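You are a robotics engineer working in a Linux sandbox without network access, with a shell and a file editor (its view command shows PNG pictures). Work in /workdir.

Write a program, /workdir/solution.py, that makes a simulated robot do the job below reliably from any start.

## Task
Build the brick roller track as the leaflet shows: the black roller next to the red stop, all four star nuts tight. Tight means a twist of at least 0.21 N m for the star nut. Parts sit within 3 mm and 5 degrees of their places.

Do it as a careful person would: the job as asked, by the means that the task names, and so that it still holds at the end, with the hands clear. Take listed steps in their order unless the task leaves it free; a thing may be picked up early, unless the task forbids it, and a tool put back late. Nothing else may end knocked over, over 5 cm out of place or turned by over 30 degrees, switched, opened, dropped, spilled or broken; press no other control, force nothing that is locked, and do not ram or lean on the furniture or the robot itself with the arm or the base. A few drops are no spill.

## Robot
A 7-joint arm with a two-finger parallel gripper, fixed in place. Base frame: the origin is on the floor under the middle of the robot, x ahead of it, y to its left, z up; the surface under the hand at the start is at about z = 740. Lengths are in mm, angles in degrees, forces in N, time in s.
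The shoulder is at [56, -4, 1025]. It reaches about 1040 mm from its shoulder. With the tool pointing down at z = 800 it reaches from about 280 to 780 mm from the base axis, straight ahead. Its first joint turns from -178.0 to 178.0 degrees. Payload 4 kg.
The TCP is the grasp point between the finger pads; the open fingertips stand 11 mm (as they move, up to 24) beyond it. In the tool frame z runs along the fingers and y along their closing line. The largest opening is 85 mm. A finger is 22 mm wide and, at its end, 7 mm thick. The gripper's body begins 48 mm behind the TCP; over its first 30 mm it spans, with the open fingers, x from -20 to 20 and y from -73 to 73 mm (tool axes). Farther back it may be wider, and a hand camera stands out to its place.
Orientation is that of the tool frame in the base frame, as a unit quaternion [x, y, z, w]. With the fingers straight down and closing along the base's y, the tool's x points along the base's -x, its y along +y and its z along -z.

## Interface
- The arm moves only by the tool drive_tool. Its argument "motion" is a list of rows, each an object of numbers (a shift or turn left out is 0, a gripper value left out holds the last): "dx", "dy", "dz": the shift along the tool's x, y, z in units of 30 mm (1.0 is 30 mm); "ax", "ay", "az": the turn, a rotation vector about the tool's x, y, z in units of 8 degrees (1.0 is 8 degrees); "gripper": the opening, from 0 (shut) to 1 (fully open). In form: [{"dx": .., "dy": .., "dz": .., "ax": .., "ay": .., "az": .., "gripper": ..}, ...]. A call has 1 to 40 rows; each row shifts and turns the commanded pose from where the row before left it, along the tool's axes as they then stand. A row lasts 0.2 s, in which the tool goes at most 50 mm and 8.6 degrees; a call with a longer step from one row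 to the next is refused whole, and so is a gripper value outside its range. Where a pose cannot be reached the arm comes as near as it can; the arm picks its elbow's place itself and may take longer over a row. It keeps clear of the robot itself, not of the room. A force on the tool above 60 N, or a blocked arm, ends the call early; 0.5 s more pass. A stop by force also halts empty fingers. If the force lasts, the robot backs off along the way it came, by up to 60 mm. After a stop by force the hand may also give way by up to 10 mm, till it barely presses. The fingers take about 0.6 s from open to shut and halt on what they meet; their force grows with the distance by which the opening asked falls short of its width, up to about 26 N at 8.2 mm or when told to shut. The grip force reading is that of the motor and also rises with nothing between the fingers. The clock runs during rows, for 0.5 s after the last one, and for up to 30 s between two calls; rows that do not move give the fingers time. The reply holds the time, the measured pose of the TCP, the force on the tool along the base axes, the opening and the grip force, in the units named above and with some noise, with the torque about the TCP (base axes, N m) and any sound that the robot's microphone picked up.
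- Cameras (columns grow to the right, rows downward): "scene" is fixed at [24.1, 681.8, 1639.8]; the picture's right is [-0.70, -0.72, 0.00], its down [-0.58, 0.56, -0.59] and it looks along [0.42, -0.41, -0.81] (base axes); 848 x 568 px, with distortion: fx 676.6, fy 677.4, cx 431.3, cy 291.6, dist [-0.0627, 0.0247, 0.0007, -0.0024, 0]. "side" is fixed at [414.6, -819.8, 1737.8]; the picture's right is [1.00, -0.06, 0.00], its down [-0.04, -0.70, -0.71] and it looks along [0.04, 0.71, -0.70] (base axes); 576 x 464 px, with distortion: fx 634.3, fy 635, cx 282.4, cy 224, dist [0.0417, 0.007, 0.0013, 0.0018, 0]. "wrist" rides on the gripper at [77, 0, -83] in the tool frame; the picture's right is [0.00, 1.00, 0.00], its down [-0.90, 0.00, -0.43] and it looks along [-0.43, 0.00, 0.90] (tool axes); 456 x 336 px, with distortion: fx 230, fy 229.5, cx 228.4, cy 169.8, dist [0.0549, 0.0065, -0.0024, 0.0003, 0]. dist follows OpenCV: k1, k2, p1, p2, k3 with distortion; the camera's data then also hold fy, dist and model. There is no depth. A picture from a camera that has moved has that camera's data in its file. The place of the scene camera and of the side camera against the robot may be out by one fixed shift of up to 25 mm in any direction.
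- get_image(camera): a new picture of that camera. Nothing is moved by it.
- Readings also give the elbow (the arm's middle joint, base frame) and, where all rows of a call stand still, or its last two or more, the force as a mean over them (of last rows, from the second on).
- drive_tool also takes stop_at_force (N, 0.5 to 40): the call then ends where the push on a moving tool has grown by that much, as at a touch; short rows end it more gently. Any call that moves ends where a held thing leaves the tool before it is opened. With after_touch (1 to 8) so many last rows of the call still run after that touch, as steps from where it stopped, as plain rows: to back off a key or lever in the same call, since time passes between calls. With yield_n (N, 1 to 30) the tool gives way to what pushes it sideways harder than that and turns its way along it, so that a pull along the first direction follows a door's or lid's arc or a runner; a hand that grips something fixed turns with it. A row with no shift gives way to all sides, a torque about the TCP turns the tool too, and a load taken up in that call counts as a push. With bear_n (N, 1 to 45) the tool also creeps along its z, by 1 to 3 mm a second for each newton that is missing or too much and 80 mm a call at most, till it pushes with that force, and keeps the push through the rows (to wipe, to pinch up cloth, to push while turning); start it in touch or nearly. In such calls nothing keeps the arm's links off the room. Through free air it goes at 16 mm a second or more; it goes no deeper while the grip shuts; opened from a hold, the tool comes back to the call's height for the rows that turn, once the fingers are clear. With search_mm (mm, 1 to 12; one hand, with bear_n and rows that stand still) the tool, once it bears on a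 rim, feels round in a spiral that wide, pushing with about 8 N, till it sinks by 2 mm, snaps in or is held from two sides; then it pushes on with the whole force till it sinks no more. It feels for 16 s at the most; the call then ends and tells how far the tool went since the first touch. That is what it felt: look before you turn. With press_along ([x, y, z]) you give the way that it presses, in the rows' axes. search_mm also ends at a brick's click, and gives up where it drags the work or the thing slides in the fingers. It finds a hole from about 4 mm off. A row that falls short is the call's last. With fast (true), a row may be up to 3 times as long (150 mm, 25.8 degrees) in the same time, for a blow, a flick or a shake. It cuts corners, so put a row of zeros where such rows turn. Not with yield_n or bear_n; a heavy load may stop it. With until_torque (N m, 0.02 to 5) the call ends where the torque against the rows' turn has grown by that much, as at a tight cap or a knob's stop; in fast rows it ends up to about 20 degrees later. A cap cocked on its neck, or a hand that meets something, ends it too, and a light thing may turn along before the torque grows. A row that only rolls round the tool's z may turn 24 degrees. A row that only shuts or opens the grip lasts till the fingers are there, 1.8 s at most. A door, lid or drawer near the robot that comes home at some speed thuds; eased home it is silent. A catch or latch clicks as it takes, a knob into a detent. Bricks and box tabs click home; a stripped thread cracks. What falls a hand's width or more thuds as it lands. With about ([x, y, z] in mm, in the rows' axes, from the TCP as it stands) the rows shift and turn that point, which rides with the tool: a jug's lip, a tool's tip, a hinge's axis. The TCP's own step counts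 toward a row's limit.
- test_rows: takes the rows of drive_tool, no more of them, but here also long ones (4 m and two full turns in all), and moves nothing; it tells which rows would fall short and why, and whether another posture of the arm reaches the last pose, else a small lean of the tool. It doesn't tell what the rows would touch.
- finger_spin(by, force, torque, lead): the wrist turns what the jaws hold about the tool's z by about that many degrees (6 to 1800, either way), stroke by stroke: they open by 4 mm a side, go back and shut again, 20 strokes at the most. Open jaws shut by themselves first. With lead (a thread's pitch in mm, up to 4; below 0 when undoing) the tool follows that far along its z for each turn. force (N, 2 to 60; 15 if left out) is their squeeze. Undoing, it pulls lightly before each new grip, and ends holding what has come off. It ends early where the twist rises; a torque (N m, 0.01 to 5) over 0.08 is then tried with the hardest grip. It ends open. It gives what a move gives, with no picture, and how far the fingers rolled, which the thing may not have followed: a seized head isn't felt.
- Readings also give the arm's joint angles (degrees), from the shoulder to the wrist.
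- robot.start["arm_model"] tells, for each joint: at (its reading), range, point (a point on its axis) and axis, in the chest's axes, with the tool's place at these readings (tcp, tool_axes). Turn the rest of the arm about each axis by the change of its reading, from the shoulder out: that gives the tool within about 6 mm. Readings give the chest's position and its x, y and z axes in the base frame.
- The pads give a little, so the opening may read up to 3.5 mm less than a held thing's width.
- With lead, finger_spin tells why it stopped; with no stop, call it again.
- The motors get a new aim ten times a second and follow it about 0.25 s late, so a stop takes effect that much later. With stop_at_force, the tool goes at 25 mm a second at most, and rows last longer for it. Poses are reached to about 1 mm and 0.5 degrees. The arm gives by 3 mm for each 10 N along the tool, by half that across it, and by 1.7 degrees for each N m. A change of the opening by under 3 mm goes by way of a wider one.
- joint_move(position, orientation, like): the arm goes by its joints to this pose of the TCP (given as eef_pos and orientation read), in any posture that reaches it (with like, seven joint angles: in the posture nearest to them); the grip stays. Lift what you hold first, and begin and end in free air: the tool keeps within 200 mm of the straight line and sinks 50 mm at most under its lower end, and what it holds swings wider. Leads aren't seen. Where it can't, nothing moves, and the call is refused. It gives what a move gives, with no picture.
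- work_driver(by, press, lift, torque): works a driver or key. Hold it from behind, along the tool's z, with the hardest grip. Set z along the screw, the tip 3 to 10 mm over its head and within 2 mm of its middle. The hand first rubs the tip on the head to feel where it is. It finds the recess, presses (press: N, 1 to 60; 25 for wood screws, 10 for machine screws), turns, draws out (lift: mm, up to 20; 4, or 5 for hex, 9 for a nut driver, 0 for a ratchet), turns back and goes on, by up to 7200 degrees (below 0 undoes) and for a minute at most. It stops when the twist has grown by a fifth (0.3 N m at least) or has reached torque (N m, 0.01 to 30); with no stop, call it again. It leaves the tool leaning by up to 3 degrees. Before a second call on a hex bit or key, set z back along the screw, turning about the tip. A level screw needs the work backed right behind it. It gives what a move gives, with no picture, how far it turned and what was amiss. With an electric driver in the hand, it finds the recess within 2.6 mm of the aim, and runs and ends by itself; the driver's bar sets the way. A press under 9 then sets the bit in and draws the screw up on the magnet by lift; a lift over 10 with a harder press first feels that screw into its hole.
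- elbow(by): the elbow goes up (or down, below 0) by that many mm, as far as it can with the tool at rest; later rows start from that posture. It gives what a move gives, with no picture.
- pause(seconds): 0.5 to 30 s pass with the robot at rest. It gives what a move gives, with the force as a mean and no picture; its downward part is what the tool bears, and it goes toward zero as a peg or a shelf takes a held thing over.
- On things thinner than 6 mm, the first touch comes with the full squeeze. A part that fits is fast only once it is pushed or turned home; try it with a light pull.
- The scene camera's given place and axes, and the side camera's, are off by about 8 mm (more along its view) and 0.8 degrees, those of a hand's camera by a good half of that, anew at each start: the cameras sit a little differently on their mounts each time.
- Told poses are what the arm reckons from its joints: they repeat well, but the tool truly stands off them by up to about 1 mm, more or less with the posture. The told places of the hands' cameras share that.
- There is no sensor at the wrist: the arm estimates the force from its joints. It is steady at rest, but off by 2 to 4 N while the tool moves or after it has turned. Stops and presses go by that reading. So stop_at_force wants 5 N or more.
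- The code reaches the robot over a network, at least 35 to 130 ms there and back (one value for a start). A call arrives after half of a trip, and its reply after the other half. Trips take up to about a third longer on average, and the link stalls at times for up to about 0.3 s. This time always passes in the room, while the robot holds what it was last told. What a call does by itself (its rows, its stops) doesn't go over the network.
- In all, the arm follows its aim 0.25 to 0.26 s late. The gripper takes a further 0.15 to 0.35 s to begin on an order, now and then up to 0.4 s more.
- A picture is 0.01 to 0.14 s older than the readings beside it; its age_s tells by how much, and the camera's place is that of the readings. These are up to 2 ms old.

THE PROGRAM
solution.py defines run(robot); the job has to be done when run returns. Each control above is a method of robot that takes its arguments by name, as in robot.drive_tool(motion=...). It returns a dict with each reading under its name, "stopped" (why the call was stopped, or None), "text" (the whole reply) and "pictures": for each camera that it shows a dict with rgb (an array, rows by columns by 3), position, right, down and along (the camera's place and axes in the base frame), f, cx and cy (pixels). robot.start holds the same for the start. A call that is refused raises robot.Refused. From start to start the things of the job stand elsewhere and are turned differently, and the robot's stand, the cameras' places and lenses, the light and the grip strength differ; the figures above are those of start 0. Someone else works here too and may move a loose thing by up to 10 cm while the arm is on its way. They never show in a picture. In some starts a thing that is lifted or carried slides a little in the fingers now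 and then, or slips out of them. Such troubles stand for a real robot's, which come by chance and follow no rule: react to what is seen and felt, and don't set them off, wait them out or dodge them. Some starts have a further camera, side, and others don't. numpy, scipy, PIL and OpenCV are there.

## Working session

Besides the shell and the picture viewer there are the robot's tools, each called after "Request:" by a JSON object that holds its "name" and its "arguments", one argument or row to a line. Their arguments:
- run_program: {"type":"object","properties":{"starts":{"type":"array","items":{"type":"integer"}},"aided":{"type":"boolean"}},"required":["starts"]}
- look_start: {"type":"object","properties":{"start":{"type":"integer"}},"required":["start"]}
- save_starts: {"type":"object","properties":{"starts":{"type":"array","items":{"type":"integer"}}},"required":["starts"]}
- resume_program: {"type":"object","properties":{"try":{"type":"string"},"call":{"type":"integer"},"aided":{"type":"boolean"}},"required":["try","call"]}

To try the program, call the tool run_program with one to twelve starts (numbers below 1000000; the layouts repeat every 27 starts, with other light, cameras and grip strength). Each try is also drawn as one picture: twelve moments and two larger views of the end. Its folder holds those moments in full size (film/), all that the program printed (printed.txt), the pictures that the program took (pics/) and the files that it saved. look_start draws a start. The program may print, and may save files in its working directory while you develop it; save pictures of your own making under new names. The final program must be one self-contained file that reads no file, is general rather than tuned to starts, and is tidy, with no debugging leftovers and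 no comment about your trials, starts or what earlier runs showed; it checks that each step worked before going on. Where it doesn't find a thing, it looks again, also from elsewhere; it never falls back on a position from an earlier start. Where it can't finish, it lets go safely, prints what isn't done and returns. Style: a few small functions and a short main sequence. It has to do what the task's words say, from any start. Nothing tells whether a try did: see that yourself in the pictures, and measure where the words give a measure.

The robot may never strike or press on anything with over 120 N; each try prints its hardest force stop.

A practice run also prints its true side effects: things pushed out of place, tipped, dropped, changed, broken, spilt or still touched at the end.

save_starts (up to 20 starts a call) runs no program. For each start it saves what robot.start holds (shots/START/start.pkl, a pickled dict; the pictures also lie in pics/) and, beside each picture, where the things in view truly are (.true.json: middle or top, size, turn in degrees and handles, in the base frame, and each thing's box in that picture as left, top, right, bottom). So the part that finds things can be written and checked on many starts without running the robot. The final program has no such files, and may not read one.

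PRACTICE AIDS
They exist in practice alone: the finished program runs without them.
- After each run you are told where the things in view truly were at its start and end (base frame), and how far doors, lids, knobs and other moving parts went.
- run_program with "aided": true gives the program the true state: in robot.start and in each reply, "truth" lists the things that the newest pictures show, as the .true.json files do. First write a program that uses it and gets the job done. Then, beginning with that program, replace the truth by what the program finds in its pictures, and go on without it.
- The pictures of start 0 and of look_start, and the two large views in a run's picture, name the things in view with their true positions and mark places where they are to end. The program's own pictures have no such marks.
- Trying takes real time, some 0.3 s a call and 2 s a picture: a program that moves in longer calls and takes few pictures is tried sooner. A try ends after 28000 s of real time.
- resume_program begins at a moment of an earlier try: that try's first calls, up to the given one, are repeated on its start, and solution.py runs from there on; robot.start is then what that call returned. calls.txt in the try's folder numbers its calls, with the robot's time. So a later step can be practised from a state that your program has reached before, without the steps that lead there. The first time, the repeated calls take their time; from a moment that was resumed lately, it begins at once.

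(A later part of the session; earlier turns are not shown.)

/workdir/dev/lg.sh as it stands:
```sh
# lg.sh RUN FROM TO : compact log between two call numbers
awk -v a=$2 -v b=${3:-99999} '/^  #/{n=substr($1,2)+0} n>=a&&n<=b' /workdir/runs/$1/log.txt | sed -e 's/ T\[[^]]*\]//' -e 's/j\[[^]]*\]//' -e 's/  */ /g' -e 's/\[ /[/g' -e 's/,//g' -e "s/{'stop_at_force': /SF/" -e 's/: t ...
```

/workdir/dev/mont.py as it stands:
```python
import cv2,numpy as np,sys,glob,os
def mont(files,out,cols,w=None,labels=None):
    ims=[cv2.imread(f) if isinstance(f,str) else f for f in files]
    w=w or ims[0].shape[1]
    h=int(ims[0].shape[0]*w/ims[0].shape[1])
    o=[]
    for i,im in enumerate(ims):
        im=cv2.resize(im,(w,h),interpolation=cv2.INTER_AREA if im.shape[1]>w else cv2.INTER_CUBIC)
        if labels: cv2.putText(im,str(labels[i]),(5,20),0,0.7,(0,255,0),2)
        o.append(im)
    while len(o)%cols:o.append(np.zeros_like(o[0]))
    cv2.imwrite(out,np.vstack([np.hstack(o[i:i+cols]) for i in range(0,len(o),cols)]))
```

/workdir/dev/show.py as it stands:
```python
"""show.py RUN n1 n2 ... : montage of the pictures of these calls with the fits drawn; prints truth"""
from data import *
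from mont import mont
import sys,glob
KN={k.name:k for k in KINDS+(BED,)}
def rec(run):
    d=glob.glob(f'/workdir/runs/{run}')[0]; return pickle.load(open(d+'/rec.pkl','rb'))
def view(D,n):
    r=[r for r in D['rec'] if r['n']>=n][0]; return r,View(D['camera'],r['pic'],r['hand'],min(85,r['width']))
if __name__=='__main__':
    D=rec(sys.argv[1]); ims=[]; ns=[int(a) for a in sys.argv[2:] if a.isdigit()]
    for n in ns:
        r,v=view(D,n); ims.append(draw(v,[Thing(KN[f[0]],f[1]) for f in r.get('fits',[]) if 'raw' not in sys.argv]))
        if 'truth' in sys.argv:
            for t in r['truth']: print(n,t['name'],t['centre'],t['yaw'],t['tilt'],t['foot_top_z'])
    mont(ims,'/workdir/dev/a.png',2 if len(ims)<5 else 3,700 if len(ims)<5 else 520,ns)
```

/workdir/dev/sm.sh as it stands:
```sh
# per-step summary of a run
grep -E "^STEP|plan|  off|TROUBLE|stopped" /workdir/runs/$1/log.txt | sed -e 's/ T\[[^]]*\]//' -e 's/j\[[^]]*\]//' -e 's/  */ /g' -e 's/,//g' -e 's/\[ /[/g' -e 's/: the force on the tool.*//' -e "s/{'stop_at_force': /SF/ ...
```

Request:
{"name": "run_program", "arguments": {
  "starts": [1,2,3,4,8,10,11,12,13,15,19,26],
  "aided": true
}}

```text
start 1: the program ran to its end; ended at 1399 s after 762 calls; force stops 0; side effects: none; picture: runs/027_start1/film.png
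truly, at the start (base frame, mm): track bed middle [715.0, 169.0, 791.0], turned -91.0 degrees; slotted side plate middle [646.0, 372.0, 760.0], turned -1.0 degrees; keeper bar middle [635.0, 437.0, 745.0], turned -2.0 degrees; guide rail middle [664.0, 500.0, 747.0], turned 8.0 degrees; slotted side plate middle [636.0, -61.0, 760.0], turned 2.0 degrees; keeper bar middle [616.0, -115.0, 745.0], turned -6.0 degrees; guide rail middle [647.0, -186.0, 747.0], turned -1.0 degrees; steel roller middle [555.0, 151.0, 759.0], turned -90.0 degrees; steel roller middle [555.0, 99.0, 759.0], turned -90.0 degrees; steel roller middle [555.0, 47.0, 759.0], turned -90.0 degrees; steel roller middle [555.0, 254.0, 759.0], turned -90.0 degrees; brake roller middle [555.0, 203.0, 759.0], turned -90.0 degrees; end stop middle [545.0, -12.0, 775.0], turned -79.0 degrees; spacer middle [581.0, 312.0, 750.0], turned -80.0 degrees; spacer middle [675.0, -244.0, 750.0], turned 28.0 degrees; spacer middle [819.0, 428.0, 750.0], turned 14.0 degrees
truly, at the end (base frame, mm): track bed middle [700.0, 170.0, 791.0], turned -92.0 degrees; slotted side plate middle [762.0, 169.0, 768.0], turned 88.0 degrees; keeper bar middle [762.0, 169.0, 793.0], turned 89.0 degrees; guide rail middle [762.0, 169.0, 825.0], turned 88.0 degrees; slotted side plate middle [637.0, 172.0, 768.0], turned -92.0 degrees; keeper bar middle [638.0, 173.0, 793.0], turned 88.0 degrees; guide rail middle [638.0, 172.0, 825.0], turned 88.0 degrees; steel roller middle [701.0, 223.0, 778.0], turned -92.0 degrees; steel roller middle [699.0, 171.0, 778.0], turned -92.0 degrees; steel roller middle [698.0, 118.0, 778.0], turned -92.0 degrees; steel roller middle [701.0, 275.0, 778.0], turned -92.0 degrees; brake roller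 middle [695.0, 66.0, 778.0], turned -92.0 degrees; end stop middle [696.0, 29.0, 783.0], turned -92.0 degrees; spacer middle [765.0, 304.0, 808.0], turned -10.0 degrees; spacer middle [642.0, 306.0, 808.0], turned -63.0 degrees; spacer middle [758.0, 34.0, 808.0], turned 2.0 degrees
trouble: the spacer does not go onto its seat
tightening star nut 4 self.reading = self.robot.drive_tool(motion=rows[first:first + 40], **options)
                   ~~~~~~~~~~~~~~~~~~~~~^^^^^^^^^^^^^^^^^^^^^^^^^^^^^^^^^^^^^^^^^^
  File "/workdir/dev/harness.py", line 17, in g
    try: r=f(**kw)
           ~^^^^^^
           ~~~~~~~~~~~~^^
Refused: row 1 steps farther than a row can; nothing moved

cpu 30

start 2: the program ran to its end; ended at 696 s after 503 calls; force stops 1, the hardest at 60 N; side effects: none; picture: runs/027_start2/film.png
truly, at the start (base frame, mm): track bed middle [628.0, 200.0, 791.0], turned -90.0 degrees; slotted side plate middle [554.0, 419.0, 760.0], turned 0.0 degrees; keeper bar middle [553.0, 465.0, 745.0], turned 0.0 degrees; guide rail middle [523.0, 529.0, 747.0], turned 179.0 degrees; slotted side plate middle [552.0, -31.0, 760.0], turned 4.0 degrees; keeper bar middle [571.0, -80.0, 745.0], turned 2.0 degrees; guide rail middle [535.0, -135.0, 747.0], turned 3.0 degrees; steel roller middle [455.0, 201.0, 759.0], turned -90.0 degrees; steel roller middle [455.0, 149.0, 759.0], turned -90.0 degrees; steel roller middle [455.0, 97.0, 759.0], turned -90.0 degrees; steel roller middle [455.0, 304.0, 759.0], turned -90.0 degrees; brake roller middle [455.0, 253.0, 759.0], turned -90.0 degrees; end stop middle [421.0, 28.0, 775.0], turned -75.0 degrees; spacer middle [447.0, 360.0, 750.0], turned 104.0 degrees; spacer middle [513.0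, -185.0, 750.0], turned -85.0 degrees; spacer middle [719.0, 593.0, 750.0], turned -7.0 degrees
truly, at the end (base frame, mm): track bed middle [599.0, 200.0, 791.0], turned -90.0 degrees; slotted side plate middle [662.0, 200.0, 768.0], turned -90.0 degrees; keeper bar middle [662.0, 200.0, 793.0], turned -90.0 degrees; guide rail middle [523.0, 529.0, 747.0], turned 179.0 degrees; slotted side plate middle [537.0, 200.0, 768.0], turned -90.0 degrees; keeper bar middle [537.0, 200.0, 793.0], turned -90.0 degrees; guide rail middle [535.0, -135.0, 747.0], turned 3.0 degrees; steel roller middle [600.0, 253.0, 778.0], turned -90.0 degrees; steel roller middle [600.0, 201.0, 778.0], turned -90.0 degrees; steel roller middle [600.0, 149.0, 778.0], turned -90.0 degrees; steel roller middle [600.0, 304.0, 778.0], turned -90.0 degrees; brake roller middle [598.0, 96.0, 778.0], turned -90.0 degrees; end stop middle [600.0, 59.0, 783.0], turned -90.0 degrees; spacer middle [447.0, 360.0, 750.0], turned 104.0 degrees; spacer middle [406.0, 499.0, 748.0], turned -154.0 degrees; spacer middle [719.0, 593.0, 750.0], turned -7.0 degrees
trouble: the spacer does not go onto its seat
trouble: stopped in row 7: the force on the tool passed its limit at 60 N (the readings are from after the stop); the commanded pose is now the measured one
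trouble: the spacer is not where it was seen
trouble: the spacer is not where it was seen
trouble: the spacer is not between the fingers
trouble: the spacer is not where it was seen
Stopped (too many tries). Not done: spacer 1, spacer 2, spacer 3, spacer 4, front guide rail, rear guide rail, star nut 1, tightening star nut 1, finding the moved bed, star nut 2, tightening star nut 2, finding the moved bed, star nut 3, tightening star nut 3, finding the moved bed, star nut 4, tightening star nut 4, finding the moved bed
cpu 53

start 3: the program ran to its end; ended at 770 s after 590 calls; force stops 1, the hardest at 67 N; side effects: none; picture: runs/027_start3/film.png
truly, at the start (base frame, mm): track bed middle [620.0, 272.0, 791.0], turned -91.0 degrees; slotted side plate middle [548.0, 525.0, 760.0], turned 0.0 degrees; keeper bar middle [601.0, 566.0, 745.0], turned 0.0 degrees; guide rail middle [446.0, 742.0, 747.0], turned -99.0 degrees; slotted side plate middle [668.0, -130.0, 760.0], turned 178.0 degrees; keeper bar middle [570.0, 17.0, 745.0], turned -3.0 degrees; guide rail middle [551.0, -33.0, 747.0], turned 0.0 degrees; steel roller middle [455.0, 301.0, 759.0], turned -90.0 degrees; steel roller middle [455.0, 249.0, 759.0], turned -90.0 degrees; steel roller middle [455.0, 197.0, 759.0], turned -90.0 degrees; steel roller middle [455.0, 404.0, 759.0], turned -90.0 degrees; brake roller middle [455.0, 353.0, 759.0], turned -90.0 degrees; end stop middle [418.0, 133.0, 775.0], turned -96.0 degrees; spacer middle [595.0, 722.0, 750.0], turned -144.0 degrees; spacer middle [406.0, 80.0, 750.0], turned 81.0 degrees; spacer middle [499.0, 473.0, 750.0], turned 160.0 degrees
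truly, at the end (base frame, mm): track bed middle [609.0, 374.0, 791.0], turned -86.0 degrees; slotted side plate middle [672.0, 379.0, 768.0], turned -86.0 degrees; keeper bar middle [672.0, 379.0, 793.0], turned 94.0 degrees; guide rail middle [446.0, 742.0, 747.0], turned -99.0 degrees; slotted side plate middle [547.0, 371.0, 768.0], turned -86.0 degrees; keeper bar middle [548.0, 371.0, 793.0], turned 94.0 degrees; guide rail middle [551.0, -227.0, 747.0], turned -159.0 degrees; steel roller middle [605.0, 427.0, 778.0], turned -86.0 degrees; steel roller middle [609.0, 375.0, 778.0], turned -86.0 degrees; steel roller middle [615.0, 324.0, 778.0], turned -86.0 degrees; steel roller middle [603.0, 479.0, 778.0], turned -86.0 degrees; brake roller middle [619.0, 271.0, 778.0], turned 94.0 degrees; end stop middle [619.0, 233.0, 783.0], turned -87.0 degrees; spacer middle [681.0, 244.0, 808.0], turned 168.0 degrees; spacer middle [557.0, 236.0, 808.0], turned 16.0 degrees; spacer middle [539.0, 505.0, 808.0], turned 72.0 degrees
trouble: the side plate does not go onto its seat
trouble: the guide rail does not go onto its seat
trouble: the track bed was not found
trouble: stopped in row 4: the force on the tool passed its limit at 67 N (the readings are from after the stop); the commanded pose is now the measured one
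trouble: the track bed was not found
trouble: the track bed was not found
trouble: the track bed was not found
Stopped (too many tries). Not done: front guide rail, rear guide rail, star nut 1, tightening star nut 1, finding the moved bed, star nut 2, tightening star nut 2, finding the moved bed, star nut 3, tightening star nut 3, finding the moved bed, star nut 4, tightening star nut 4, finding the moved bed
cpu 31

start 4: the program ran to its end; ended at 852 s after 607 calls; force stops 0; side effects: none; picture: runs/027_start4/film.png
truly, at the start (base frame, mm): track bed middle [622.0, 142.0, 791.0], turned -89.0 degrees; slotted side plate middle [548.0, 369.0, 760.0], turned 7.0 degrees; keeper bar middle [559.0, 424.0, 745.0], turned 0.0 degrees; guide rail middle [634.0, 473.0, 747.0], turned 179.0 degrees; slotted side plate middle [554.0, -76.0, 760.0], turned 2.0 degrees; keeper bar middle [544.0, -120.0, 745.0], turned -1.0 degrees; guide rail middle [362.0, -260.0, 747.0], turned -89.0 degrees; steel roller middle [455.0, 151.0, 759.0], turned -90.0 degrees; steel roller middle [455.0, 99.0, 759.0], turned -90.0 degrees; steel roller middle [455.0, 47.0, 759.0], turned -90.0 degrees; steel roller middle [455.0, 254.0, 759.0], turned -90.0 degrees; brake roller middle [455.0, 203.0, 759.0], turned -90.0 degrees; end stop middle [448.0, -12.0, 775.0], turned -98.0 degrees; spacer middle [554.0, 624.0, 750.0], turned 156.0 degrees; spacer middle [668.0, -262.0, 750.0], turned 8.0 degrees; spacer middle [416.0, 461.0, 750.0], turned -172.0 degrees
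truly, at the end (base frame, mm): track bed middle [603.0, 142.0, 791.0], turned -89.0 degrees; slotted side plate middle [665.0, 144.0, 768.0], turned -89.0 degrees; keeper bar middle [665.0, 143.0, 793.0], turned -89.0 degrees; guide rail middle [634.0, 473.0, 747.0], turned 179.0 degrees; slotted side plate middle [541.0, 141.0, 768.0], turned -89.0 degrees; keeper bar middle [541.0, 141.0, 793.0], turned -89.0 degrees; guide rail middle [362.0, -260.0, 747.0], turned -89.0 degrees; steel roller middle [603.0, 195.0, 778.0], turned -88.0 degrees; steel roller middle [603.0, 143.0, 778.0], turned -89.0 degrees; steel roller middle [605.0, 91.0, 778.0], turned -88.0 degrees; steel roller middle [601.0, 247.0, 778.0], turned -88.0 degrees; brake roller middle [605.0, 38.0, 778.0], turned -89.0 degrees; end stop middle [607.0, 1.0, 783.0], turned -89.0 degrees; spacer middle [554.0, 624.0, 750.0], turned 156.0 degrees; spacer middle [668.0, -262.0, 750.0], turned 8.0 degrees; spacer middle [416.0, 461.0, 750.0], turned -172.0 degrees
trouble: stopped in row 1: the held thing left the tool; the commanded pose is now the measured one
trouble: the spacer does not go onto its seat
trouble: the spacer is not where it was seen
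trouble: the spacer is not between the fingers
trouble: the spacer is not where it was seen
trouble: the spacer is not where it was seen
trouble: the spacer is not where it was seen
Stopped (too many tries). Not done: spacer 1, spacer 2, spacer 3, spacer 4, front guide rail, rear guide rail, star nut 1, tightening star nut 1, finding the moved bed, star nut 2, tightening star nut 2, finding the moved bed, star nut 3, tightening star nut 3, finding the moved bed, star nut 4, tightening star nut 4, finding the moved bed
cpu 86

start 8: the program ran to its end; ended at 541 s after 389 calls; force stops 1, the hardest at 63 N; side effects: none; picture: runs/027_start8/film.png
truly, at the start (base frame, mm): track bed middle [570.0, 179.0, 791.0], turned -91.0 degrees; slotted side plate middle [504.0, 424.0, 760.0], turned -2.0 degrees; keeper bar middle [503.0, 684.0, 745.0], turned 173.0 degrees; guide rail middle [498.0, 525.0, 747.0], turned 0.0 degrees; slotted side plate middle [481.0, -36.0, 760.0], turned 0.0 degrees; keeper bar middle [499.0, -83.0, 745.0], turned -3.0 degrees; guide rail middle [586.0, -130.0, 747.0], turned 1.0 degrees; steel roller middle [405.0, 201.0, 759.0], turned -90.0 degrees; steel roller middle [405.0, 149.0, 759.0], turned -90.0 degrees; steel roller middle [405.0, 97.0, 759.0], turned -90.0 degrees; steel roller middle [405.0, 304.0, 759.0], turned -90.0 degrees; brake roller middle [405.0, 253.0, 759.0], turned -90.0 degrees; end stop middle [407.0, 41.0, 775.0], turned -98.0 degrees; spacer middle [550.0, 484.0, 750.0], turned -58.0 degrees; spacer middle [334.0, 9.0, 750.0], turned -83.0 degrees; spacer middle [403.0, 487.0, 750.0], turned 49.0 degrees
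truly, at the end (base frame, mm): track bed middle [549.0, 6.0, 791.0], turned -87.0 degrees; slotted side plate middle [611.0, 9.0, 768.0], turned 93.0 degrees; keeper bar middle [505.0, -309.0, 745.0], turned 161.0 degrees; guide rail middle [498.0, 525.0, 747.0], turned 0.0 degrees; slotted side plate middle [487.0, 3.0, 768.0], turned -87.0 degrees; keeper bar middle [487.0, 3.0, 793.0], turned 93.0 degrees; guide rail middle [587.0, -167.0, 747.0], turned 3.0 degrees; steel roller middle [547.0, 59.0, 778.0], turned -87.0 degrees; steel roller middle [550.0, 7.0, 778.0], turned -87.0 degrees; steel roller middle [551.0, -45.0, 778.0], turned -87.0 degrees; steel roller middle [544.0, 111.0, 778.0], turned -87.0 degrees; brake roller middle [554.0, -97.0, 778.0], turned -87.0 degrees; end stop middle [556.0, -136.0, 783.0], turned -87.0 degrees; spacer middle [334.0, 9.0, 750.0], turned -83.0 degrees; spacer middle [403.0, 487.0, 750.0], turned 49.0 degrees; spacer middle [415.0, -323.0, 750.0], turned -155.0 degrees
trouble: stopped in row 16: the force on the tool passed its limit at 63 N (the readings are from after the stop); the commanded pose is now the measured one
trouble: the track bed was not found
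trouble: the track bed was not found
trouble: the track bed was not found
trouble: the track bed was not found
trouble: the track bed was not found
Stopped (too many tries). Not done: rear keeper bar, spacer 1, spacer 2, spacer 3, spacer 4, front guide rail, rear guide rail, star nut 1, tightening star nut 1, finding the moved bed, star nut 2, tightening star nut 2, finding the moved bed, star nut 3, tightening star nut 3, finding the moved bed, star nut 4, tightening star nut 4, finding the moved bed
cpu 21

start 10: the program ran to its end; ended at 949 s after 663 calls; force stops 0; side effects: none; picture: runs/027_start10/film.png
truly, at the start (base frame, mm): track bed middle [572.0, 286.0, 791.0], turned -90.0 degrees; slotted side plate middle [452.0, 501.0, 760.0], turned 175.0 degrees; keeper bar middle [515.0, 575.0, 745.0], turned -5.0 degrees; guide rail middle [607.0, 666.0, 747.0], turned 5.0 degrees; slotted side plate middle [485.0, 70.0, 760.0], turned -1.0 degrees; keeper bar middle [513.0, 25.0, 745.0], turned -1.0 degrees; guide rail middle [550.0, -17.0, 747.0], turned 1.0 degrees; steel roller middle [405.0, 301.0, 759.0], turned -90.0 degrees; steel roller middle [405.0, 249.0, 759.0], turned -90.0 degrees; steel roller middle [405.0, 197.0, 759.0], turned -90.0 degrees; steel roller middle [405.0, 404.0, 759.0], turned -90.0 degrees; brake roller middle [405.0, 353.0, 759.0], turned -90.0 degrees; end stop middle [401.0, 134.0, 775.0], turned -102.0 degrees; spacer middle [301.0, 372.0, 750.0], turned -60.0 degrees; spacer middle [321.0, -24.0, 750.0], turned -180.0 degrees; spacer middle [428.0, 694.0, 750.0], turned -145.0 degrees
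truly, at the end (base frame, mm): track bed middle [551.0, 285.0, 791.0], turned -90.0 degrees; slotted side plate middle [612.0, 285.0, 768.0], turned -90.0 degrees; keeper bar middle [612.0, 285.0, 793.0], turned 90.0 degrees; guide rail middle [607.0, 666.0, 747.0], turned 5.0 degrees; slotted side plate middle [489.0, 285.0, 768.0], turned 90.0 degrees; keeper bar middle [488.0, 285.0, 793.0], turned 90.0 degrees; guide rail middle [550.0, -17.0, 747.0], turned 1.0 degrees; steel roller middle [550.0, 337.0, 778.0], turned -90.0 degrees; steel roller middle [552.0, 286.0, 778.0], turned -90.0 degrees; steel roller middle [550.0, 233.0, 778.0], turned -90.0 degrees; steel roller middle [550.0, 389.0, 778.0], turned -90.0 degrees; brake roller middle [551.0, 181.0, 778.0], turned 90.0 degrees; end stop middle [551.0, 143.0, 783.0], turned -91.0 degrees; spacer middle [490.0, 421.0, 808.0], turned -156.0 degrees; spacer middle [488.0, 150.0, 808.0], turned 117.0 degrees; spacer middle [612.0, 150.0, 808.0], turned -149.0 degrees
trouble: the spacer does not go down
trouble: no spacer was found
trouble: no spacer was found
trouble: no spacer was found
trouble: no spacer was found
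trouble: no spacer was found
Stopped (too many tries). Not done: spacer 4, front guide rail, rear guide rail, star nut 1, tightening star nut 1, finding the moved bed, star nut 2, tightening star nut 2, finding the moved bed, star nut 3, tightening star nut 3, finding the moved bed, star nut 4, tightening star nut 4, finding the moved bed
cpu 89

start 11: the program ran to its end; ended at 940 s after 704 calls; force stops 0; side effects: none; picture: runs/027_start11/film.png
truly, at the start (base frame, mm): track bed middle [577.0, 299.0, 791.0], turned -90.0 degrees; slotted side plate middle [518.0, 564.0, 760.0], turned 10.0 degrees; keeper bar middle [486.0, 682.0, 745.0], turned 0.0 degrees; guide rail middle [511.0, 642.0, 747.0], turned 1.0 degrees; slotted side plate middle [497.0, 68.0, 760.0], turned 0.0 degrees; keeper bar middle [575.0, 23.0, 745.0], turned -2.0 degrees; guide rail middle [598.0, -40.0, 747.0], turned -8.0 degrees; steel roller middle [405.0, 301.0, 759.0], turned -90.0 degrees; steel roller middle [405.0, 249.0, 759.0], turned -90.0 degrees; steel roller middle [405.0, 197.0, 759.0], turned -90.0 degrees; steel roller middle [405.0, 404.0, 759.0], turned -90.0 degrees; brake roller middle [405.0, 353.0, 759.0], turned -90.0 degrees; end stop middle [434.0, 128.0, 775.0], turned -115.0 degrees; spacer middle [489.0, 754.0, 750.0], turned -11.0 degrees; spacer middle [455.0, -106.0, 750.0], turned 114.0 degrees; spacer middle [398.0, 476.0, 750.0], turned 96.0 degrees
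truly, at the end (base frame, mm): track bed middle [550.0, 297.0, 791.0], turned -91.0 degrees; slotted side plate middle [612.0, 295.0, 768.0], turned -91.0 degrees; keeper bar middle [612.0, 297.0, 793.0], turned 89.0 degrees; guide rail middle [613.0, 295.0, 825.0], turned 89.0 degrees; slotted side plate middle [487.0, 298.0, 768.0], turned -91.0 degrees; keeper bar middle [489.0, 299.0, 793.0], turned 89.0 degrees; guide rail middle [488.0, 299.0, 825.0], turned 89.0 degrees; steel roller middle [550.0, 349.0, 778.0], turned -91.0 degrees; steel roller middle [552.0, 297.0, 778.0], turned -91.0 degrees; steel roller middle [551.0, 245.0, 778.0], turned -91.0 degrees; steel roller middle [553.0, 400.0, 778.0], turned -91.0 degrees; brake roller middle [551.0, 193.0, 778.0], turned 89.0 degrees; end stop middle [548.0, 155.0, 783.0], turned -91.0 degrees; spacer middle [610.0, 161.0, 808.0], turned -64.0 degrees; spacer middle [614.0, 430.0, 808.0], turned -47.0 degrees; spacer middle [490.0, 434.0, 808.0], turned 20.0 degrees
trouble: stopped in row 22: the held thing left the tool; the commanded pose is now the measured one
trouble: stopped in row 10: the held thing left the tool; the commanded pose is now the measured one
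trouble: the star nut is not between the fingers
trouble: the star nut is not where it was seen
trouble: the track bed was not found
trouble: stopped in row 5: the arm was blocked; the commanded pose is now the measured one
trouble: the star nut is not where it was seen
trouble: the star nut is not where it was seen
Stopped (too many tries). Not done: star nut 1, tightening star nut 1, finding the moved bed, star nut 2, tightening star nut 2, finding the moved bed, star nut 3, tightening star nut 3, finding the moved bed, star nut 4, tightening star nut 4, finding the moved bed
cpu 38

start 12: the program ran to its end; ended at 1063 s after 793 calls; force stops 0; side effects: track side is still touched; picture: runs/027_start12/film.png
truly, at the start (base frame, mm): track bed middle [673.0, 272.0, 791.0], turned -92.0 degrees; slotted side plate middle [586.0, 472.0, 760.0], turned -1.0 degrees; keeper bar middle [567.0, 528.0, 745.0], turned 6.0 degrees; guide rail middle [668.0, 601.0, 747.0], turned -6.0 degrees; slotted side plate middle [572.0, 27.0, 760.0], turned 0.0 degrees; keeper bar middle [603.0, -32.0, 745.0], turned 1.0 degrees; guide rail middle [586.0, -80.0, 747.0], turned -2.0 degrees; steel roller middle [505.0, 251.0, 759.0], turned -90.0 degrees; steel roller middle [505.0, 199.0, 759.0], turned -90.0 degrees; steel roller middle [505.0, 147.0, 759.0], turned -90.0 degrees; steel roller middle [505.0, 354.0, 759.0], turned -90.0 degrees; brake roller middle [505.0, 303.0, 759.0], turned -90.0 degrees; end stop middle [545.0, 77.0, 775.0], turned -95.0 degrees; spacer middle [434.0, 618.0, 750.0], turned -162.0 degrees; spacer middle [440.0, 90.0, 750.0], turned 146.0 degrees; spacer middle [481.0, 595.0, 750.0], turned -87.0 degrees
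truly, at the end (base frame, mm): track bed middle [654.0, 273.0, 791.0], turned -91.0 degrees; slotted side plate middle [593.0, 275.0, 768.0], turned 89.0 degrees; keeper bar middle [567.0, 528.0, 745.0], turned 6.0 degrees; guide rail middle [668.0, 601.0, 747.0], turned -6.0 degrees; slotted side plate middle [716.0, 275.0, 866.0], turned 89.0 degrees; keeper bar middle [603.0, -32.0, 745.0], turned 1.0 degrees; guide rail middle [586.0, -80.0, 747.0], turned -2.0 degrees; steel roller middle [505.0, 251.0, 759.0], turned -90.0 degrees; steel roller middle [505.0, 199.0, 759.0], turned -90.0 degrees; steel roller middle [505.0, 147.0, 759.0], turned -90.0 degrees; steel roller middle [505.0, 354.0, 759.0], turned -90.0 degrees; brake roller middle [505.0, 303.0, 759.0], turned -90.0 degrees; end stop middle [545.0, 77.0, 775.0], turned -95.0 degrees; spacer middle [434.0, 618.0, 750.0], turned -162.0 degrees; spacer middle [440.0, 90.0, 750.0], turned 146.0 degrees; spacer middle [481.0, 595.0, 750.0], turned -87.0 degrees
trouble: the side plate does not go onto its seat
trouble: the side plate does not go onto its seat
trouble: the side plate does not go onto its seat
trouble: the side plate does not go onto its seat
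trouble: the side plate does not go onto its seat
trouble: the side plate does not go onto its seat
trouble: the side plate does not go onto its seat
trouble: the side plate does not go onto its seat
trouble: the side plate does not go onto its seat
trouble: the side plate does not go onto its seat
Stopped (too many tries). Not done: rear side plate, end stop, roller 1, roller 2, roller 3, roller 4, roller 5, front keeper bar, rear keeper bar, spacer 1, spacer 2, spacer 3, spacer 4, front guide rail, rear guide rail, star nut 1, tightening star nut 1, finding the moved bed, star nut 2, tightening star nut 2, finding the moved bed, star nut 3, tightening star nut 3, finding the moved bed, star nut 4, tightening star nut 4, finding the moved bed
cpu 119

start 13: the program ran to its end; ended at 762 s after 569 calls; force stops 3, the hardest at 81 N; side effects: track roller is still touched; picture: runs/027_start13/film.png
truly, at the start (base frame, mm): track bed middle [678.0, 200.0, 791.0], turned -90.0 degrees; slotted side plate middle [597.0, 422.0, 760.0], turned 5.0 degrees; keeper bar middle [628.0, 479.0, 745.0], turned 1.0 degrees; guide rail middle [450.0, 654.0, 747.0], turned 88.0 degrees; slotted side plate middle [412.0, 221.0, 760.0], turned 91.0 degrees; keeper bar middle [673.0, -101.0, 745.0], turned -6.0 degrees; guide rail middle [671.0, -192.0, 747.0], turned -2.0 degrees; steel roller middle [505.0, 201.0, 759.0], turned -90.0 degrees; steel roller middle [505.0, 149.0, 759.0], turned -90.0 degrees; steel roller middle [505.0, 97.0, 759.0], turned -90.0 degrees; steel roller middle [505.0, 304.0, 759.0], turned -90.0 degrees; brake roller middle [505.0, 253.0, 759.0], turned -90.0 degrees; end stop middle [517.0, 36.0, 775.0], turned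 -78.0 degrees; spacer middle [568.0, 355.0, 750.0], turned -115.0 degrees; spacer middle [429.0, -43.0, 750.0], turned -23.0 degrees; spacer middle [852.0, 583.0, 750.0], turned 1.0 degrees
truly, at the end (base frame, mm): track bed middle [687.0, 194.0, 791.0], turned -80.0 degrees; slotted side plate middle [748.0, 204.0, 768.0], turned 100.0 degrees; keeper bar middle [748.0, 204.0, 793.0], turned 100.0 degrees; guide rail middle [450.0, 654.0, 747.0], turned 88.0 degrees; slotted side plate middle [626.0, 182.0, 768.0], turned -79.0 degrees; keeper bar middle [626.0, 182.0, 793.0], turned 101.0 degrees; guide rail middle [586.0, -139.0, 747.0], turned 1.0 degrees; steel roller middle [678.0, 244.0, 778.0], turned -80.0 degrees; steel roller middle [689.0, 193.0, 778.0], turned 100.0 degrees; steel roller middle [699.0, 142.0, 778.0], turned -80.0 degrees; steel roller middle [667.0, 295.0, 778.0], turned -80.0 degrees; brake roller middle [708.0, 91.0, 778.0], turned -79.0 degrees; end stop middle [713.0, 54.0, 783.0], turned -80.0 degrees; spacer middle [601.0, 315.0, 808.0], turned -152.0 degrees; spacer middle [651.0, 49.0, 808.0], turned -84.0 degrees; spacer middle [773.0, 72.0, 808.0], turned 5.0 degrees
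trouble: the guide rail does not go onto its seat
trouble: the guide rail does not go onto its seat
trouble: stopped in row 12: the force on the tool passed its limit at 81 N (the readings are from after the stop); the commanded pose is now the measured one
trouble: stopped in row 11: the force on the tool passed its limit at 60 N (the readings are from after the stop); the commanded pose is now the measured one
trouble: stopped in row 13: the arm was blocked (hand on something outside); the commanded pose is now the measured one
trouble: stopped in row 5: the force on the tool passed its limit at 60 N (the readings are from after the stop); the commanded pose is now the measured one
Stopped (too many tries). Not done: front guide rail, rear guide rail, star nut 1, tightening star nut 1, finding the moved bed, star nut 2, tightening star nut 2, finding the moved bed, star nut 3, tightening star nut 3, finding the moved bed, star nut 4, tightening star nut 4, finding the moved bed
cpu 41

start 15: the program ran to its end; ended at 605 s after 417 calls; force stops 1, the hardest at 75 N; side effects: none; picture: runs/027_start15/film.png
truly, at the start (base frame, mm): track bed middle [625.0, 292.0, 791.0], turned -89.0 degrees; slotted side plate middle [526.0, 546.0, 760.0], turned -7.0 degrees; keeper bar middle [577.0, 779.0, 745.0], turned 178.0 degrees; guide rail middle [589.0, 621.0, 747.0], turned 8.0 degrees; slotted side plate middle [635.0, 60.0, 760.0], turned 0.0 degrees; keeper bar middle [558.0, 14.0, 745.0], turned 2.0 degrees; guide rail middle [556.0, -34.0, 747.0], turned 0.0 degrees; steel roller middle [455.0, 301.0, 759.0], turned -90.0 degrees; steel roller middle [455.0, 249.0, 759.0], turned -90.0 degrees; steel roller middle [455.0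, 197.0, 759.0], turned -90.0 degrees; steel roller middle [455.0, 404.0, 759.0], turned -90.0 degrees; brake roller middle [455.0, 353.0, 759.0], turned -90.0 degrees; end stop middle [443.0, 123.0, 775.0], turned -100.0 degrees; spacer middle [600.0, 701.0, 750.0], turned 128.0 degrees; spacer middle [517.0, 129.0, 750.0], turned 141.0 degrees; spacer middle [409.0, 492.0, 750.0], turned 104.0 degrees
truly, at the end (base frame, mm): track bed middle [601.0, 293.0, 791.0], turned -89.0 degrees; slotted side plate middle [663.0, 294.0, 768.0], turned 92.0 degrees; keeper bar middle [223.0, -10.0, 51.0], turned 106.0 degrees; guide rail middle [589.0, 621.0, 747.0], turned 8.0 degrees; slotted side plate middle [539.0, 292.0, 768.0], turned -89.0 degrees; keeper bar middle [539.0, 292.0, 793.0], turned -89.0 degrees; guide rail middle [556.0, -34.0, 747.0], turned 0.0 degrees; steel roller middle [600.0, 346.0, 778.0], turned -89.0 degrees; steel roller middle [600.0, 293.0, 778.0], turned -88.0 degrees; steel roller middle [602.0, 241.0, 778.0], turned -89.0 degrees; steel roller middle [598.0, 397.0, 778.0], turned -89.0 degrees; brake roller middle [606.0, 190.0, 778.0], turned 91.0 degrees; end stop middle [604.0, 151.0, 783.0], turned -89.0 degrees; spacer middle [600.0, 701.0, 750.0], turned 128.0 degrees; spacer middle [517.0, 129.0, 750.0], turned 141.0 degrees; spacer middle [409.0, 492.0, 750.0], turned 104.0 degrees
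trouble: no clear way for the hand
trouble: the keeper bar cannot be taken where it lies
trouble: the keeper bar is not where it was seen
trouble: stopped in row 6: the force on the tool passed its limit at 75 N (the readings are from after the stop); the commanded pose is now the measured one
trouble: the keeper bar does not go onto its seat
trouble: stopped in row 4: the held thing left the tool; the commanded pose is now the measured one
Stopped (too many tries). Not done: rear keeper bar, spacer 1, spacer 2, spacer 3, spacer 4, front guide rail, rear guide rail, star nut 1, tightening star nut 1, finding the moved bed, star nut 2, tightening star nut 2, finding the moved bed, star nut 3, tightening star nut 3, finding the moved bed, star nut 4, tightening star nut 4, finding the moved bed
cpu 42

start 19: the program ran to its end; ended at 284 s after 173 calls; force stops 2, the hardest at 92 N; side effects: none; picture: runs/027_start19/film.png
truly, at the start (base frame, mm): track bed middle [670.0, 199.0, 791.0], turned -91.0 degrees; slotted side plate middle [564.0, 416.0, 760.0], turned -2.0 degrees; keeper bar middle [582.0, 463.0, 745.0], turned -2.0 degrees; guide rail middle [621.0, 530.0, 747.0], turned -5.0 degrees; slotted side plate middle [577.0, -16.0, 760.0], turned -2.0 degrees; keeper bar middle [609.0, -80.0, 745.0], turned -177.0 degrees; guide rail middle [615.0, -121.0, 747.0], turned 0.0 degrees; steel roller middle [505.0, 201.0, 759.0], turned -90.0 degrees; steel roller middle [505.0, 149.0, 759.0], turned -90.0 degrees; steel roller middle [505.0, 97.0, 759.0], turned -90.0 degrees; steel roller middle [505.0, 304.0, 759.0], turned -90.0 degrees; brake roller middle [505.0, 253.0, 759.0], turned -90.0 degrees; end stop middle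 [504.0, 44.0, 775.0], turned -84.0 degrees; spacer middle [621.0, 596.0, 750.0], turned -116.0 degrees; spacer middle [754.0, -229.0, 750.0], turned -92.0 degrees; spacer middle [584.0, 623.0, 750.0], turned 179.0 degrees
truly, at the end (base frame, mm): track bed middle [655.0, 262.0, 791.0], turned -81.0 degrees; slotted side plate middle [557.0, 449.0, 760.0], turned 10.0 degrees; keeper bar middle [580.0, 481.0, 745.0], turned 5.0 degrees; guide rail middle [621.0, 530.0, 747.0], turned -5.0 degrees; slotted side plate middle [594.0, 251.0, 768.0], turned 99.0 degrees; keeper bar middle [609.0, -80.0, 745.0], turned -177.0 degrees; guide rail middle [615.0, -121.0, 747.0], turned 0.0 degrees; steel roller middle [502.0, 200.0, 759.0], turned -90.0 degrees; steel roller middle [505.0, 149.0, 759.0], turned -90.0 degrees; steel roller middle [505.0, 97.0, 759.0], turned -90.0 degrees; steel roller middle [502.0, 304.0, 759.0], turned -90.0 degrees; brake roller middle [505.0, 252.0, 759.0], turned -90.0 degrees; end stop middle [504.0, 44.0, 775.0], turned -84.0 degrees; spacer middle [621.0, 596.0, 750.0], turned -116.0 degrees; spacer middle [754.0, -229.0, 750.0], turned -92.0 degrees; spacer middle [584.0, 623.0, 750.0], turned 179.0 degrees
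trouble: stopped in row 5: the held thing left the tool; the commanded pose is now the measured one
trouble: the side plate is not where it was seen
trouble: stopped in row 2: the force on the tool passed its limit at 92 N (the readings are from after the stop); the commanded pose is now the measured one
trouble: the track bed was not found
trouble: stopped in row 3: the force on the tool passed its limit at 85 N (the readings are from after the stop); the commanded pose is now the measured one
trouble: the track bed was not found
Stopped (too many tries). Not done: rear side plate, end stop, roller 1, roller 2, roller 3, roller 4, roller 5, front keeper bar, rear keeper bar, spacer 1, spacer 2, spacer 3, spacer 4, front guide rail, rear guide rail, star nut 1, tightening star nut 1, finding the moved bed, star nut 2, tightening star nut 2, finding the moved bed, star nut 3, tightening star nut 3, finding the moved bed, star nut 4, tightening star nut 4, finding the moved bed
cpu 27

start 26: the program ran to its end; ended at 1452 s after 716 calls; force stops 0; side effects: none; picture: runs/027_start26/film.png
truly, at the start (base frame, mm): track bed middle [728.0, 200.0, 791.0], turned -90.0 degrees; slotted side plate middle [616.0, 593.0, 760.0], turned 11.0 degrees; keeper bar middle [666.0, 480.0, 745.0], turned 1.0 degrees; guide rail middle [648.0, 525.0, 747.0], turned 0.0 degrees; slotted side plate middle [648.0, -25.0, 760.0], turned 0.0 degrees; keeper bar middle [704.0, -238.0, 745.0], turned 7.0 degrees; guide rail middle [651.0, -122.0, 747.0], turned -2.0 degrees; steel roller middle [555.0, 201.0, 759.0], turned -90.0 degrees; steel roller middle [555.0, 149.0, 759.0], turned -90.0 degrees; steel roller middle [555.0, 97.0, 759.0], turned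 -90.0 degrees; steel roller middle [555.0, 304.0, 759.0], turned -90.0 degrees; brake roller middle [555.0, 253.0, 759.0], turned -90.0 degrees; end stop middle [527.0, 45.0, 775.0], turned -98.0 degrees; spacer middle [762.0, 668.0, 750.0], turned 33.0 degrees; spacer middle [734.0, 7.0, 750.0], turned 109.0 degrees; spacer middle [602.0, 433.0, 750.0], turned -170.0 degrees
truly, at the end (base frame, mm): track bed middle [699.0, 201.0, 791.0], turned -89.0 degrees; slotted side plate middle [761.0, 202.0, 768.0], turned 91.0 degrees; keeper bar middle [760.0, 202.0, 793.0], turned 91.0 degrees; guide rail middle [761.0, 202.0, 825.0], turned 91.0 degrees; slotted side plate middle [636.0, 200.0, 768.0], turned -89.0 degrees; keeper bar middle [637.0, 200.0, 793.0], turned -89.0 degrees; guide rail middle [637.0, 200.0, 825.0], turned 91.0 degrees; steel roller middle [698.0, 253.0, 778.0], turned -89.0 degrees; steel roller middle [697.0, 201.0, 778.0], turned -89.0 degrees; steel roller middle [700.0, 149.0, 778.0], turned -89.0 degrees; steel roller middle [698.0, 305.0, 778.0], turned -89.0 degrees; brake roller middle [700.0, 96.0, 778.0], turned -89.0 degrees; end stop middle [701.0, 59.0, 783.0], turned -90.0 degrees; spacer middle [763.0, 67.0, 808.0], turned 23.0 degrees; spacer middle [758.0, 336.0, 808.0], turned 41.0 degrees; spacer middle [635.0, 335.0, 808.0], turned 161.0 degrees
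cpu 24
```

```bash
cd /workdir; cat > dev/tr.sh <<'EOF'
# tr.sh RUN_startN : the troubles of a run with step and call number
awk '/^STEP/{s=$0} /^  #/{n=$1} /^TROUBLE/{t=$0; sub(/TROUBLE in [a-z_]* /,"",t); if(t!=l||n!=m)print s,n,substr($0,12,70); l=t;m=n}' /workdir/runs/$1/log.txt
EOF
for s in 1 2 4 10; do echo == $s; sh dev/tr.sh 027_start$s | head -3; done; sed -i 's#runs/$1\*/#runs/$1/#' dev/lg.sh dev/sm.sh; sed -i 's#/runs/{run}\*#/runs/{run}#' dev/show.py
```

```text
== 1
STEP 242 spacer 1 #275 enter the spacer does not go onto its seat
== 2
STEP 231 spacer 1 #287 enter the spacer does not go onto its seat
STEP 231 spacer 1 #376 look_closely the spacer is not where it was seen
STEP 231 spacer 1 #429 look_closely the spacer is not where it was seen
== 4
STEP 64 rear side plate #74 travel stopped in row 1: the held thing left the tool; the commanded p
STEP 295 spacer 1 #351 enter the spacer does not go onto its seat
STEP 295 spacer 1 #427 look_closely the spacer is not where it was seen
== 10
STEP 289 spacer 4 #311 press_home the spacer does not go down
STEP 289 spacer 4 #382 fetch no spacer was found
STEP 289 spacer 4 #452 fetch no spacer was found
```

```bash
cd /workdir; sh dev/lg.sh 027_start2 231 272; echo; sh dev/lg.sh 027_start4 295 314 | tail -22
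```

```text
 #231 4 t318 [662.4 192.3 881.7] F[1.2 -0.4 0.1] w24.5 
STEP 231 spacer 1
 plan 0.0s spacer [514.33 -185.34 750. ] cost -54 tilt 10/10 swing 0 head -345/-35 hold [-0.65 -0. 17.62]
 #232 18 t322 [516.0 -183.8 838.0] F[0.1 1.6 2.5] w30.3 
 fit spacer q0.94 d [-0.6 0.1 0. 0. 0. -0.4] at [513.7 -185.3 750. ] -0.3 err [0.7 -0.3 0. ]
 #234 3 t323 [516.0 -185.2 796.8] F[0.0 0.7 2.4] w30.3 
 fit spacer q0.91 d [0.1 0.2 0. 0. 0. 1.4] at [513.9 -185. 750. ] 1.1 err [0.9 -0. 0. ]
 #236 4 t325 [516.4 -184.8 768.5] F[-0.4 -0.4 0.3] w30.3 SF12} 
 fit spacer q0.83 d [-0. 0.1 0. 0. 0. 0.9] at [513.8 -184.9 750. ] 2.0 err [0.8 0.1 0. ]
 #238 1 t327 [516.4 -184.8 768.5] F[-0.4 -0.4 0.3] w17.7 
 #239 5 t328 [516.6 -184.1 808.0] F[0.2 -0.4 0.4] w17.7 
 fit spacer hand q0.85 d [-0. 0.6 -0. -0. 0.5 -0. ] at [514. -184.2 789.5] 1.0 err [1. -0.2 0.5]
 #241 40 t336 [532.9 -7.6 889.2] F[0.3 0.4 -1.2] w17.7 
 #242 4 t336 [532.9 -7.7 889.2] F[0.0 0.4 -1.3] w17.7 
 fit spacer hand q0.82 d [-0. 0.6 0.1 -0. 0.4 -0. ] at [534.9 -5.8 870.9] -139.4 err [-0.1 -1.8 -0.1]
 fit bed q0.92 d [0. -0.2 0. 0. 0. 0. ] at [599.7 200.3 744. ] -90.0 err [0.7 0.3 0. ]
 #244 14 t337 [532.9 -7.7 889.2] F[0.0 0.4 -1.1] w17.7 
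 #245 14 t338 [532.9 -7.7 889.2] F[0.1 0.3 -1.1] w17.7 
 #246 14 t339 [532.9 -7.7 889.2] F[0.2 0.1 -0.9] w17.7 
 #247 14 t340 [532.9 -7.7 889.2] F[0.2 0.1 -1.0] w17.7 
 #248 14 t341 [532.9 -7.7 889.2] F[0.2 0.1 -0.9] w17.7 
 off [[-3.3 -71.0 62.7] [-3.3 -71.0 62.7]] defl [-6.9 -71.5 13.7]
 #249 6 t342 [531.8 -7.8 876.9] F[1.4 -1.1 -0.9] w17.7 SF12} 
 fit spacer hand q0.82 d [-0. 0.6 0.1 -0. 0.4 -0. ] at [533.8 -5.9 858.6] -139.4 err [-0.2 -1.9 -0.4]
 #251 6 t344 [532.6 -7.7 889.3] F[0.8 0.5 -0.1] w17.7 
 fit spacer hand q0.85 d [-0. 0.6 0.2 -0. 0.3 -0. ] at [534.6 -5.8 871. ] -138.8 err [0.6 -1.8 -0. ]
 fit bed q0.92 d [0. -0.2 0. 0. 0. 0. ] at [599.7 200.2 744. ] -90.0 err [0.7 0.2 0. ]
 #253 14 t345 [532.5 -7.7 889.2] F[0.9 0.3 0.0] w17.7 
 #254 14 t346 [532.5 -7.7 889.2] F[0.8 0.3 0.0] w17.7 
 #255 14 t347 [532.5 -7.7 889.2] F[0.7 0.4 0.0] w17.7 
 #256 14 t348 [532.5 -7.7 889.2] F[0.7 0.3 -0.1] w17.7 
 #257 14 t348 [532.5 -7.7 889.2] F[0.6 0.2 -0.2] w17.7 
 off [[-3.7 -71.0 62.7] [-3.7 -71.0 62.7]] defl [-7.3 -71.5 13.7]
 #258 6 t350 [532.6 -7.8 876.7] F[0.0 0.6 0.1] w17.7 SF12} 
 fit spacer hand q0.82 d [-0. 0.6 0.2 -0. 0.4 -0. ] at [534.6 -5.9 858.4] -138.8 err [0.6 -1.9 -0.6]
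 #260 6 t352 [532.3 -7.7 889.7] F[-0.6 0.4 0.0] w17.7 
 fit spacer hand q0.82 d [-0. 0.6 0.2 -0. 0.3 -0. ] at [534.2 -5.8 871.4] -138.8 err [0.2 -1.8 0.4]
 fit bed q0.92 d [0. -0.2 0. 0. 0. 0. ] at [599.7 200.2 744. ] -90.0 err [0.7 0.2 0. ]
 #262 14 t353 [532.2 -7.7 889.5] F[-0.5 0.5 -0.1] w17.7 
 #263 14 t354 [532.2 -7.7 889.6] F[-0.4 0.4 -0.3] w17.7 
 #264 14 t355 [532.2 -7.7 889.6] F[-0.5 0.4 -0.3] w17.7 
 #265 14 t355 [532.2 -7.7 889.6] F[-0.6 0.4 -0.3] w17.7 
 #266 14 t356 [532.2 -7.7 889.6] F[-0.8 0.4 -0.3] w17.7 
 off [[-4.0 -71.0 63.1] [-4.0 -71.0 63.1]] defl [-7.6 -71.5 14.1]
 #267 6 t358 [532.1 -7.3 877.1] F[0.2 -0.2 -0.2] w17.7 SF12} 
 fit spacer hand q0.88 d [-0. 0.6 0.2 -0. 0.3 -0. ] at [534.1 -5.5 858.8] -138.8 err [0.1 -1.5 -0.2]
 #269 6 t360 [532.9 -8.0 888.9] F[1.2 -0.8 -0.6] w17.7 
 fit spacer hand q0.82 d [-0. 0.5 0.1 -0. 0.4 -0. ] at [534.8 -6.1 870.6] -138.8 err [-0.2 -1.1 -0.4]
 fit bed q0.92 d [0. -0.2 0. 0. 0. 0. ] at [599.7 200.3 744. ] -90.0 err [0.7 0.3 0. ]
 #271 14 t361 [532.8 -8.0 888.8] F[1.0 -0.9 -0.8] w17.7 
 #272 14 t362 [532.8 -8.0 888.9] F[0.9 -0.9 -1.0] w17.7 

 plan 0.0s spacer [438.4 -189.99 750. ] cost -54 tilt 10/10 swing 0 head -360/-29 hold [-0.65 0. 17.62]
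 #296 20 t437 [440.2 -190.3 839.6] F[2.8 2.2 -1.8] w30.4 
 fit spacer q0.89 d [0.5 -0.4 0. 0. 0. -0.6] at [438.9 -190.4 750. ] -0.6 err [-229.1 71.6 0. ]
 #298 3 t438 [441.7 -190.2 797.4] F[5.0 1.7 -2.2] w30.4 
 fit spacer q0.81 d [0.3 0.3 -0. 0. 0. -0.4] at [439.2 -190.1 750. ] -0.9 err [-228.8 71.9 0. ]
 #300 4 t441 [441.5 -190.2 767.4] F[-0.5 0.2 0.3] w30.4 SF12} 
 fit spacer q0.80 d [-0.3 -0.1 0. 0. 0. -0.7] at [438.8 -190.2 750. ] -1.7 err [-229.2 71.8 0. ]
 #302 1 t442 [441.5 -190.2 767.5] F[-0.5 0.6 0.0] w17.6 
 #303 5 t444 [441.5 -190.5 807.2] F[-0.6 -0.8 -2.3] w17.6 
 fit spacer hand q0.88 d [-0. -0.2 -0.1 0. -0.5 0. ] at [438.9 -190.6 789.6] -1.2 err [-229.1 71.4 39.6]
 #305 40 t452 [515.6 -52.6 887.8] F[-2.8 -1.8 1.8] w17.6 
 #306 7 t453 [514.8 -51.5 887.9] F[-2.8 -1.4 1.6] w17.6 
 fit spacer hand q0.76 d [-0. -0.2 0.1 0. -0.8 0. ] at [516.2 -49.4 870.5] -127.6 err [-151.8 212.6 120.5]
 fit bed q0.94 d [-0. -0.1 -0. 0. 0. -0. ] at [602.9 142.9 744. ] -88.5 err [-0.1 0.9 0. ]
 #308 15 t454 [514.1 -50.5 888.0] F[-3.0 -0.6 2.5] w17.6 
 #309 15 t455 [513.7 -49.8 888.0] F[-2.9 -1.2 3.5] w17.6 
 #310 15 t456 [512.9 -48.3 887.9] F[-1.9 -1.8 3.2] w17.6 
 #311 15 t456 [512.1 -47.6 888.0] F[-2.2 -2.3 1.7] w17.6 
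 #312 15 t457 [511.7 -46.3 887.9] F[-2.3 -1.3 2.6] w17.6 
 off [[-31.1 -50.7 62.4] [-31.1 -50.7 62.4]] defl [-34.9 -51.5 13.4]
 #313 6 t459 [511.2 -45.7 875.7] F[-0.4 1.6 2.1] w17.6 SF12} 
 fit spacer hand q0.73 d [-0. -0.2 0. -0. -0.7 0. ] at [512.6 -43.6 858.2] -126.3 err [-155.4 218.4 108.2]
```

```bash
cd /workdir/dev; python3 show.py 027_start2 237 240 242 246 254 262
```

```text
(no output)
```

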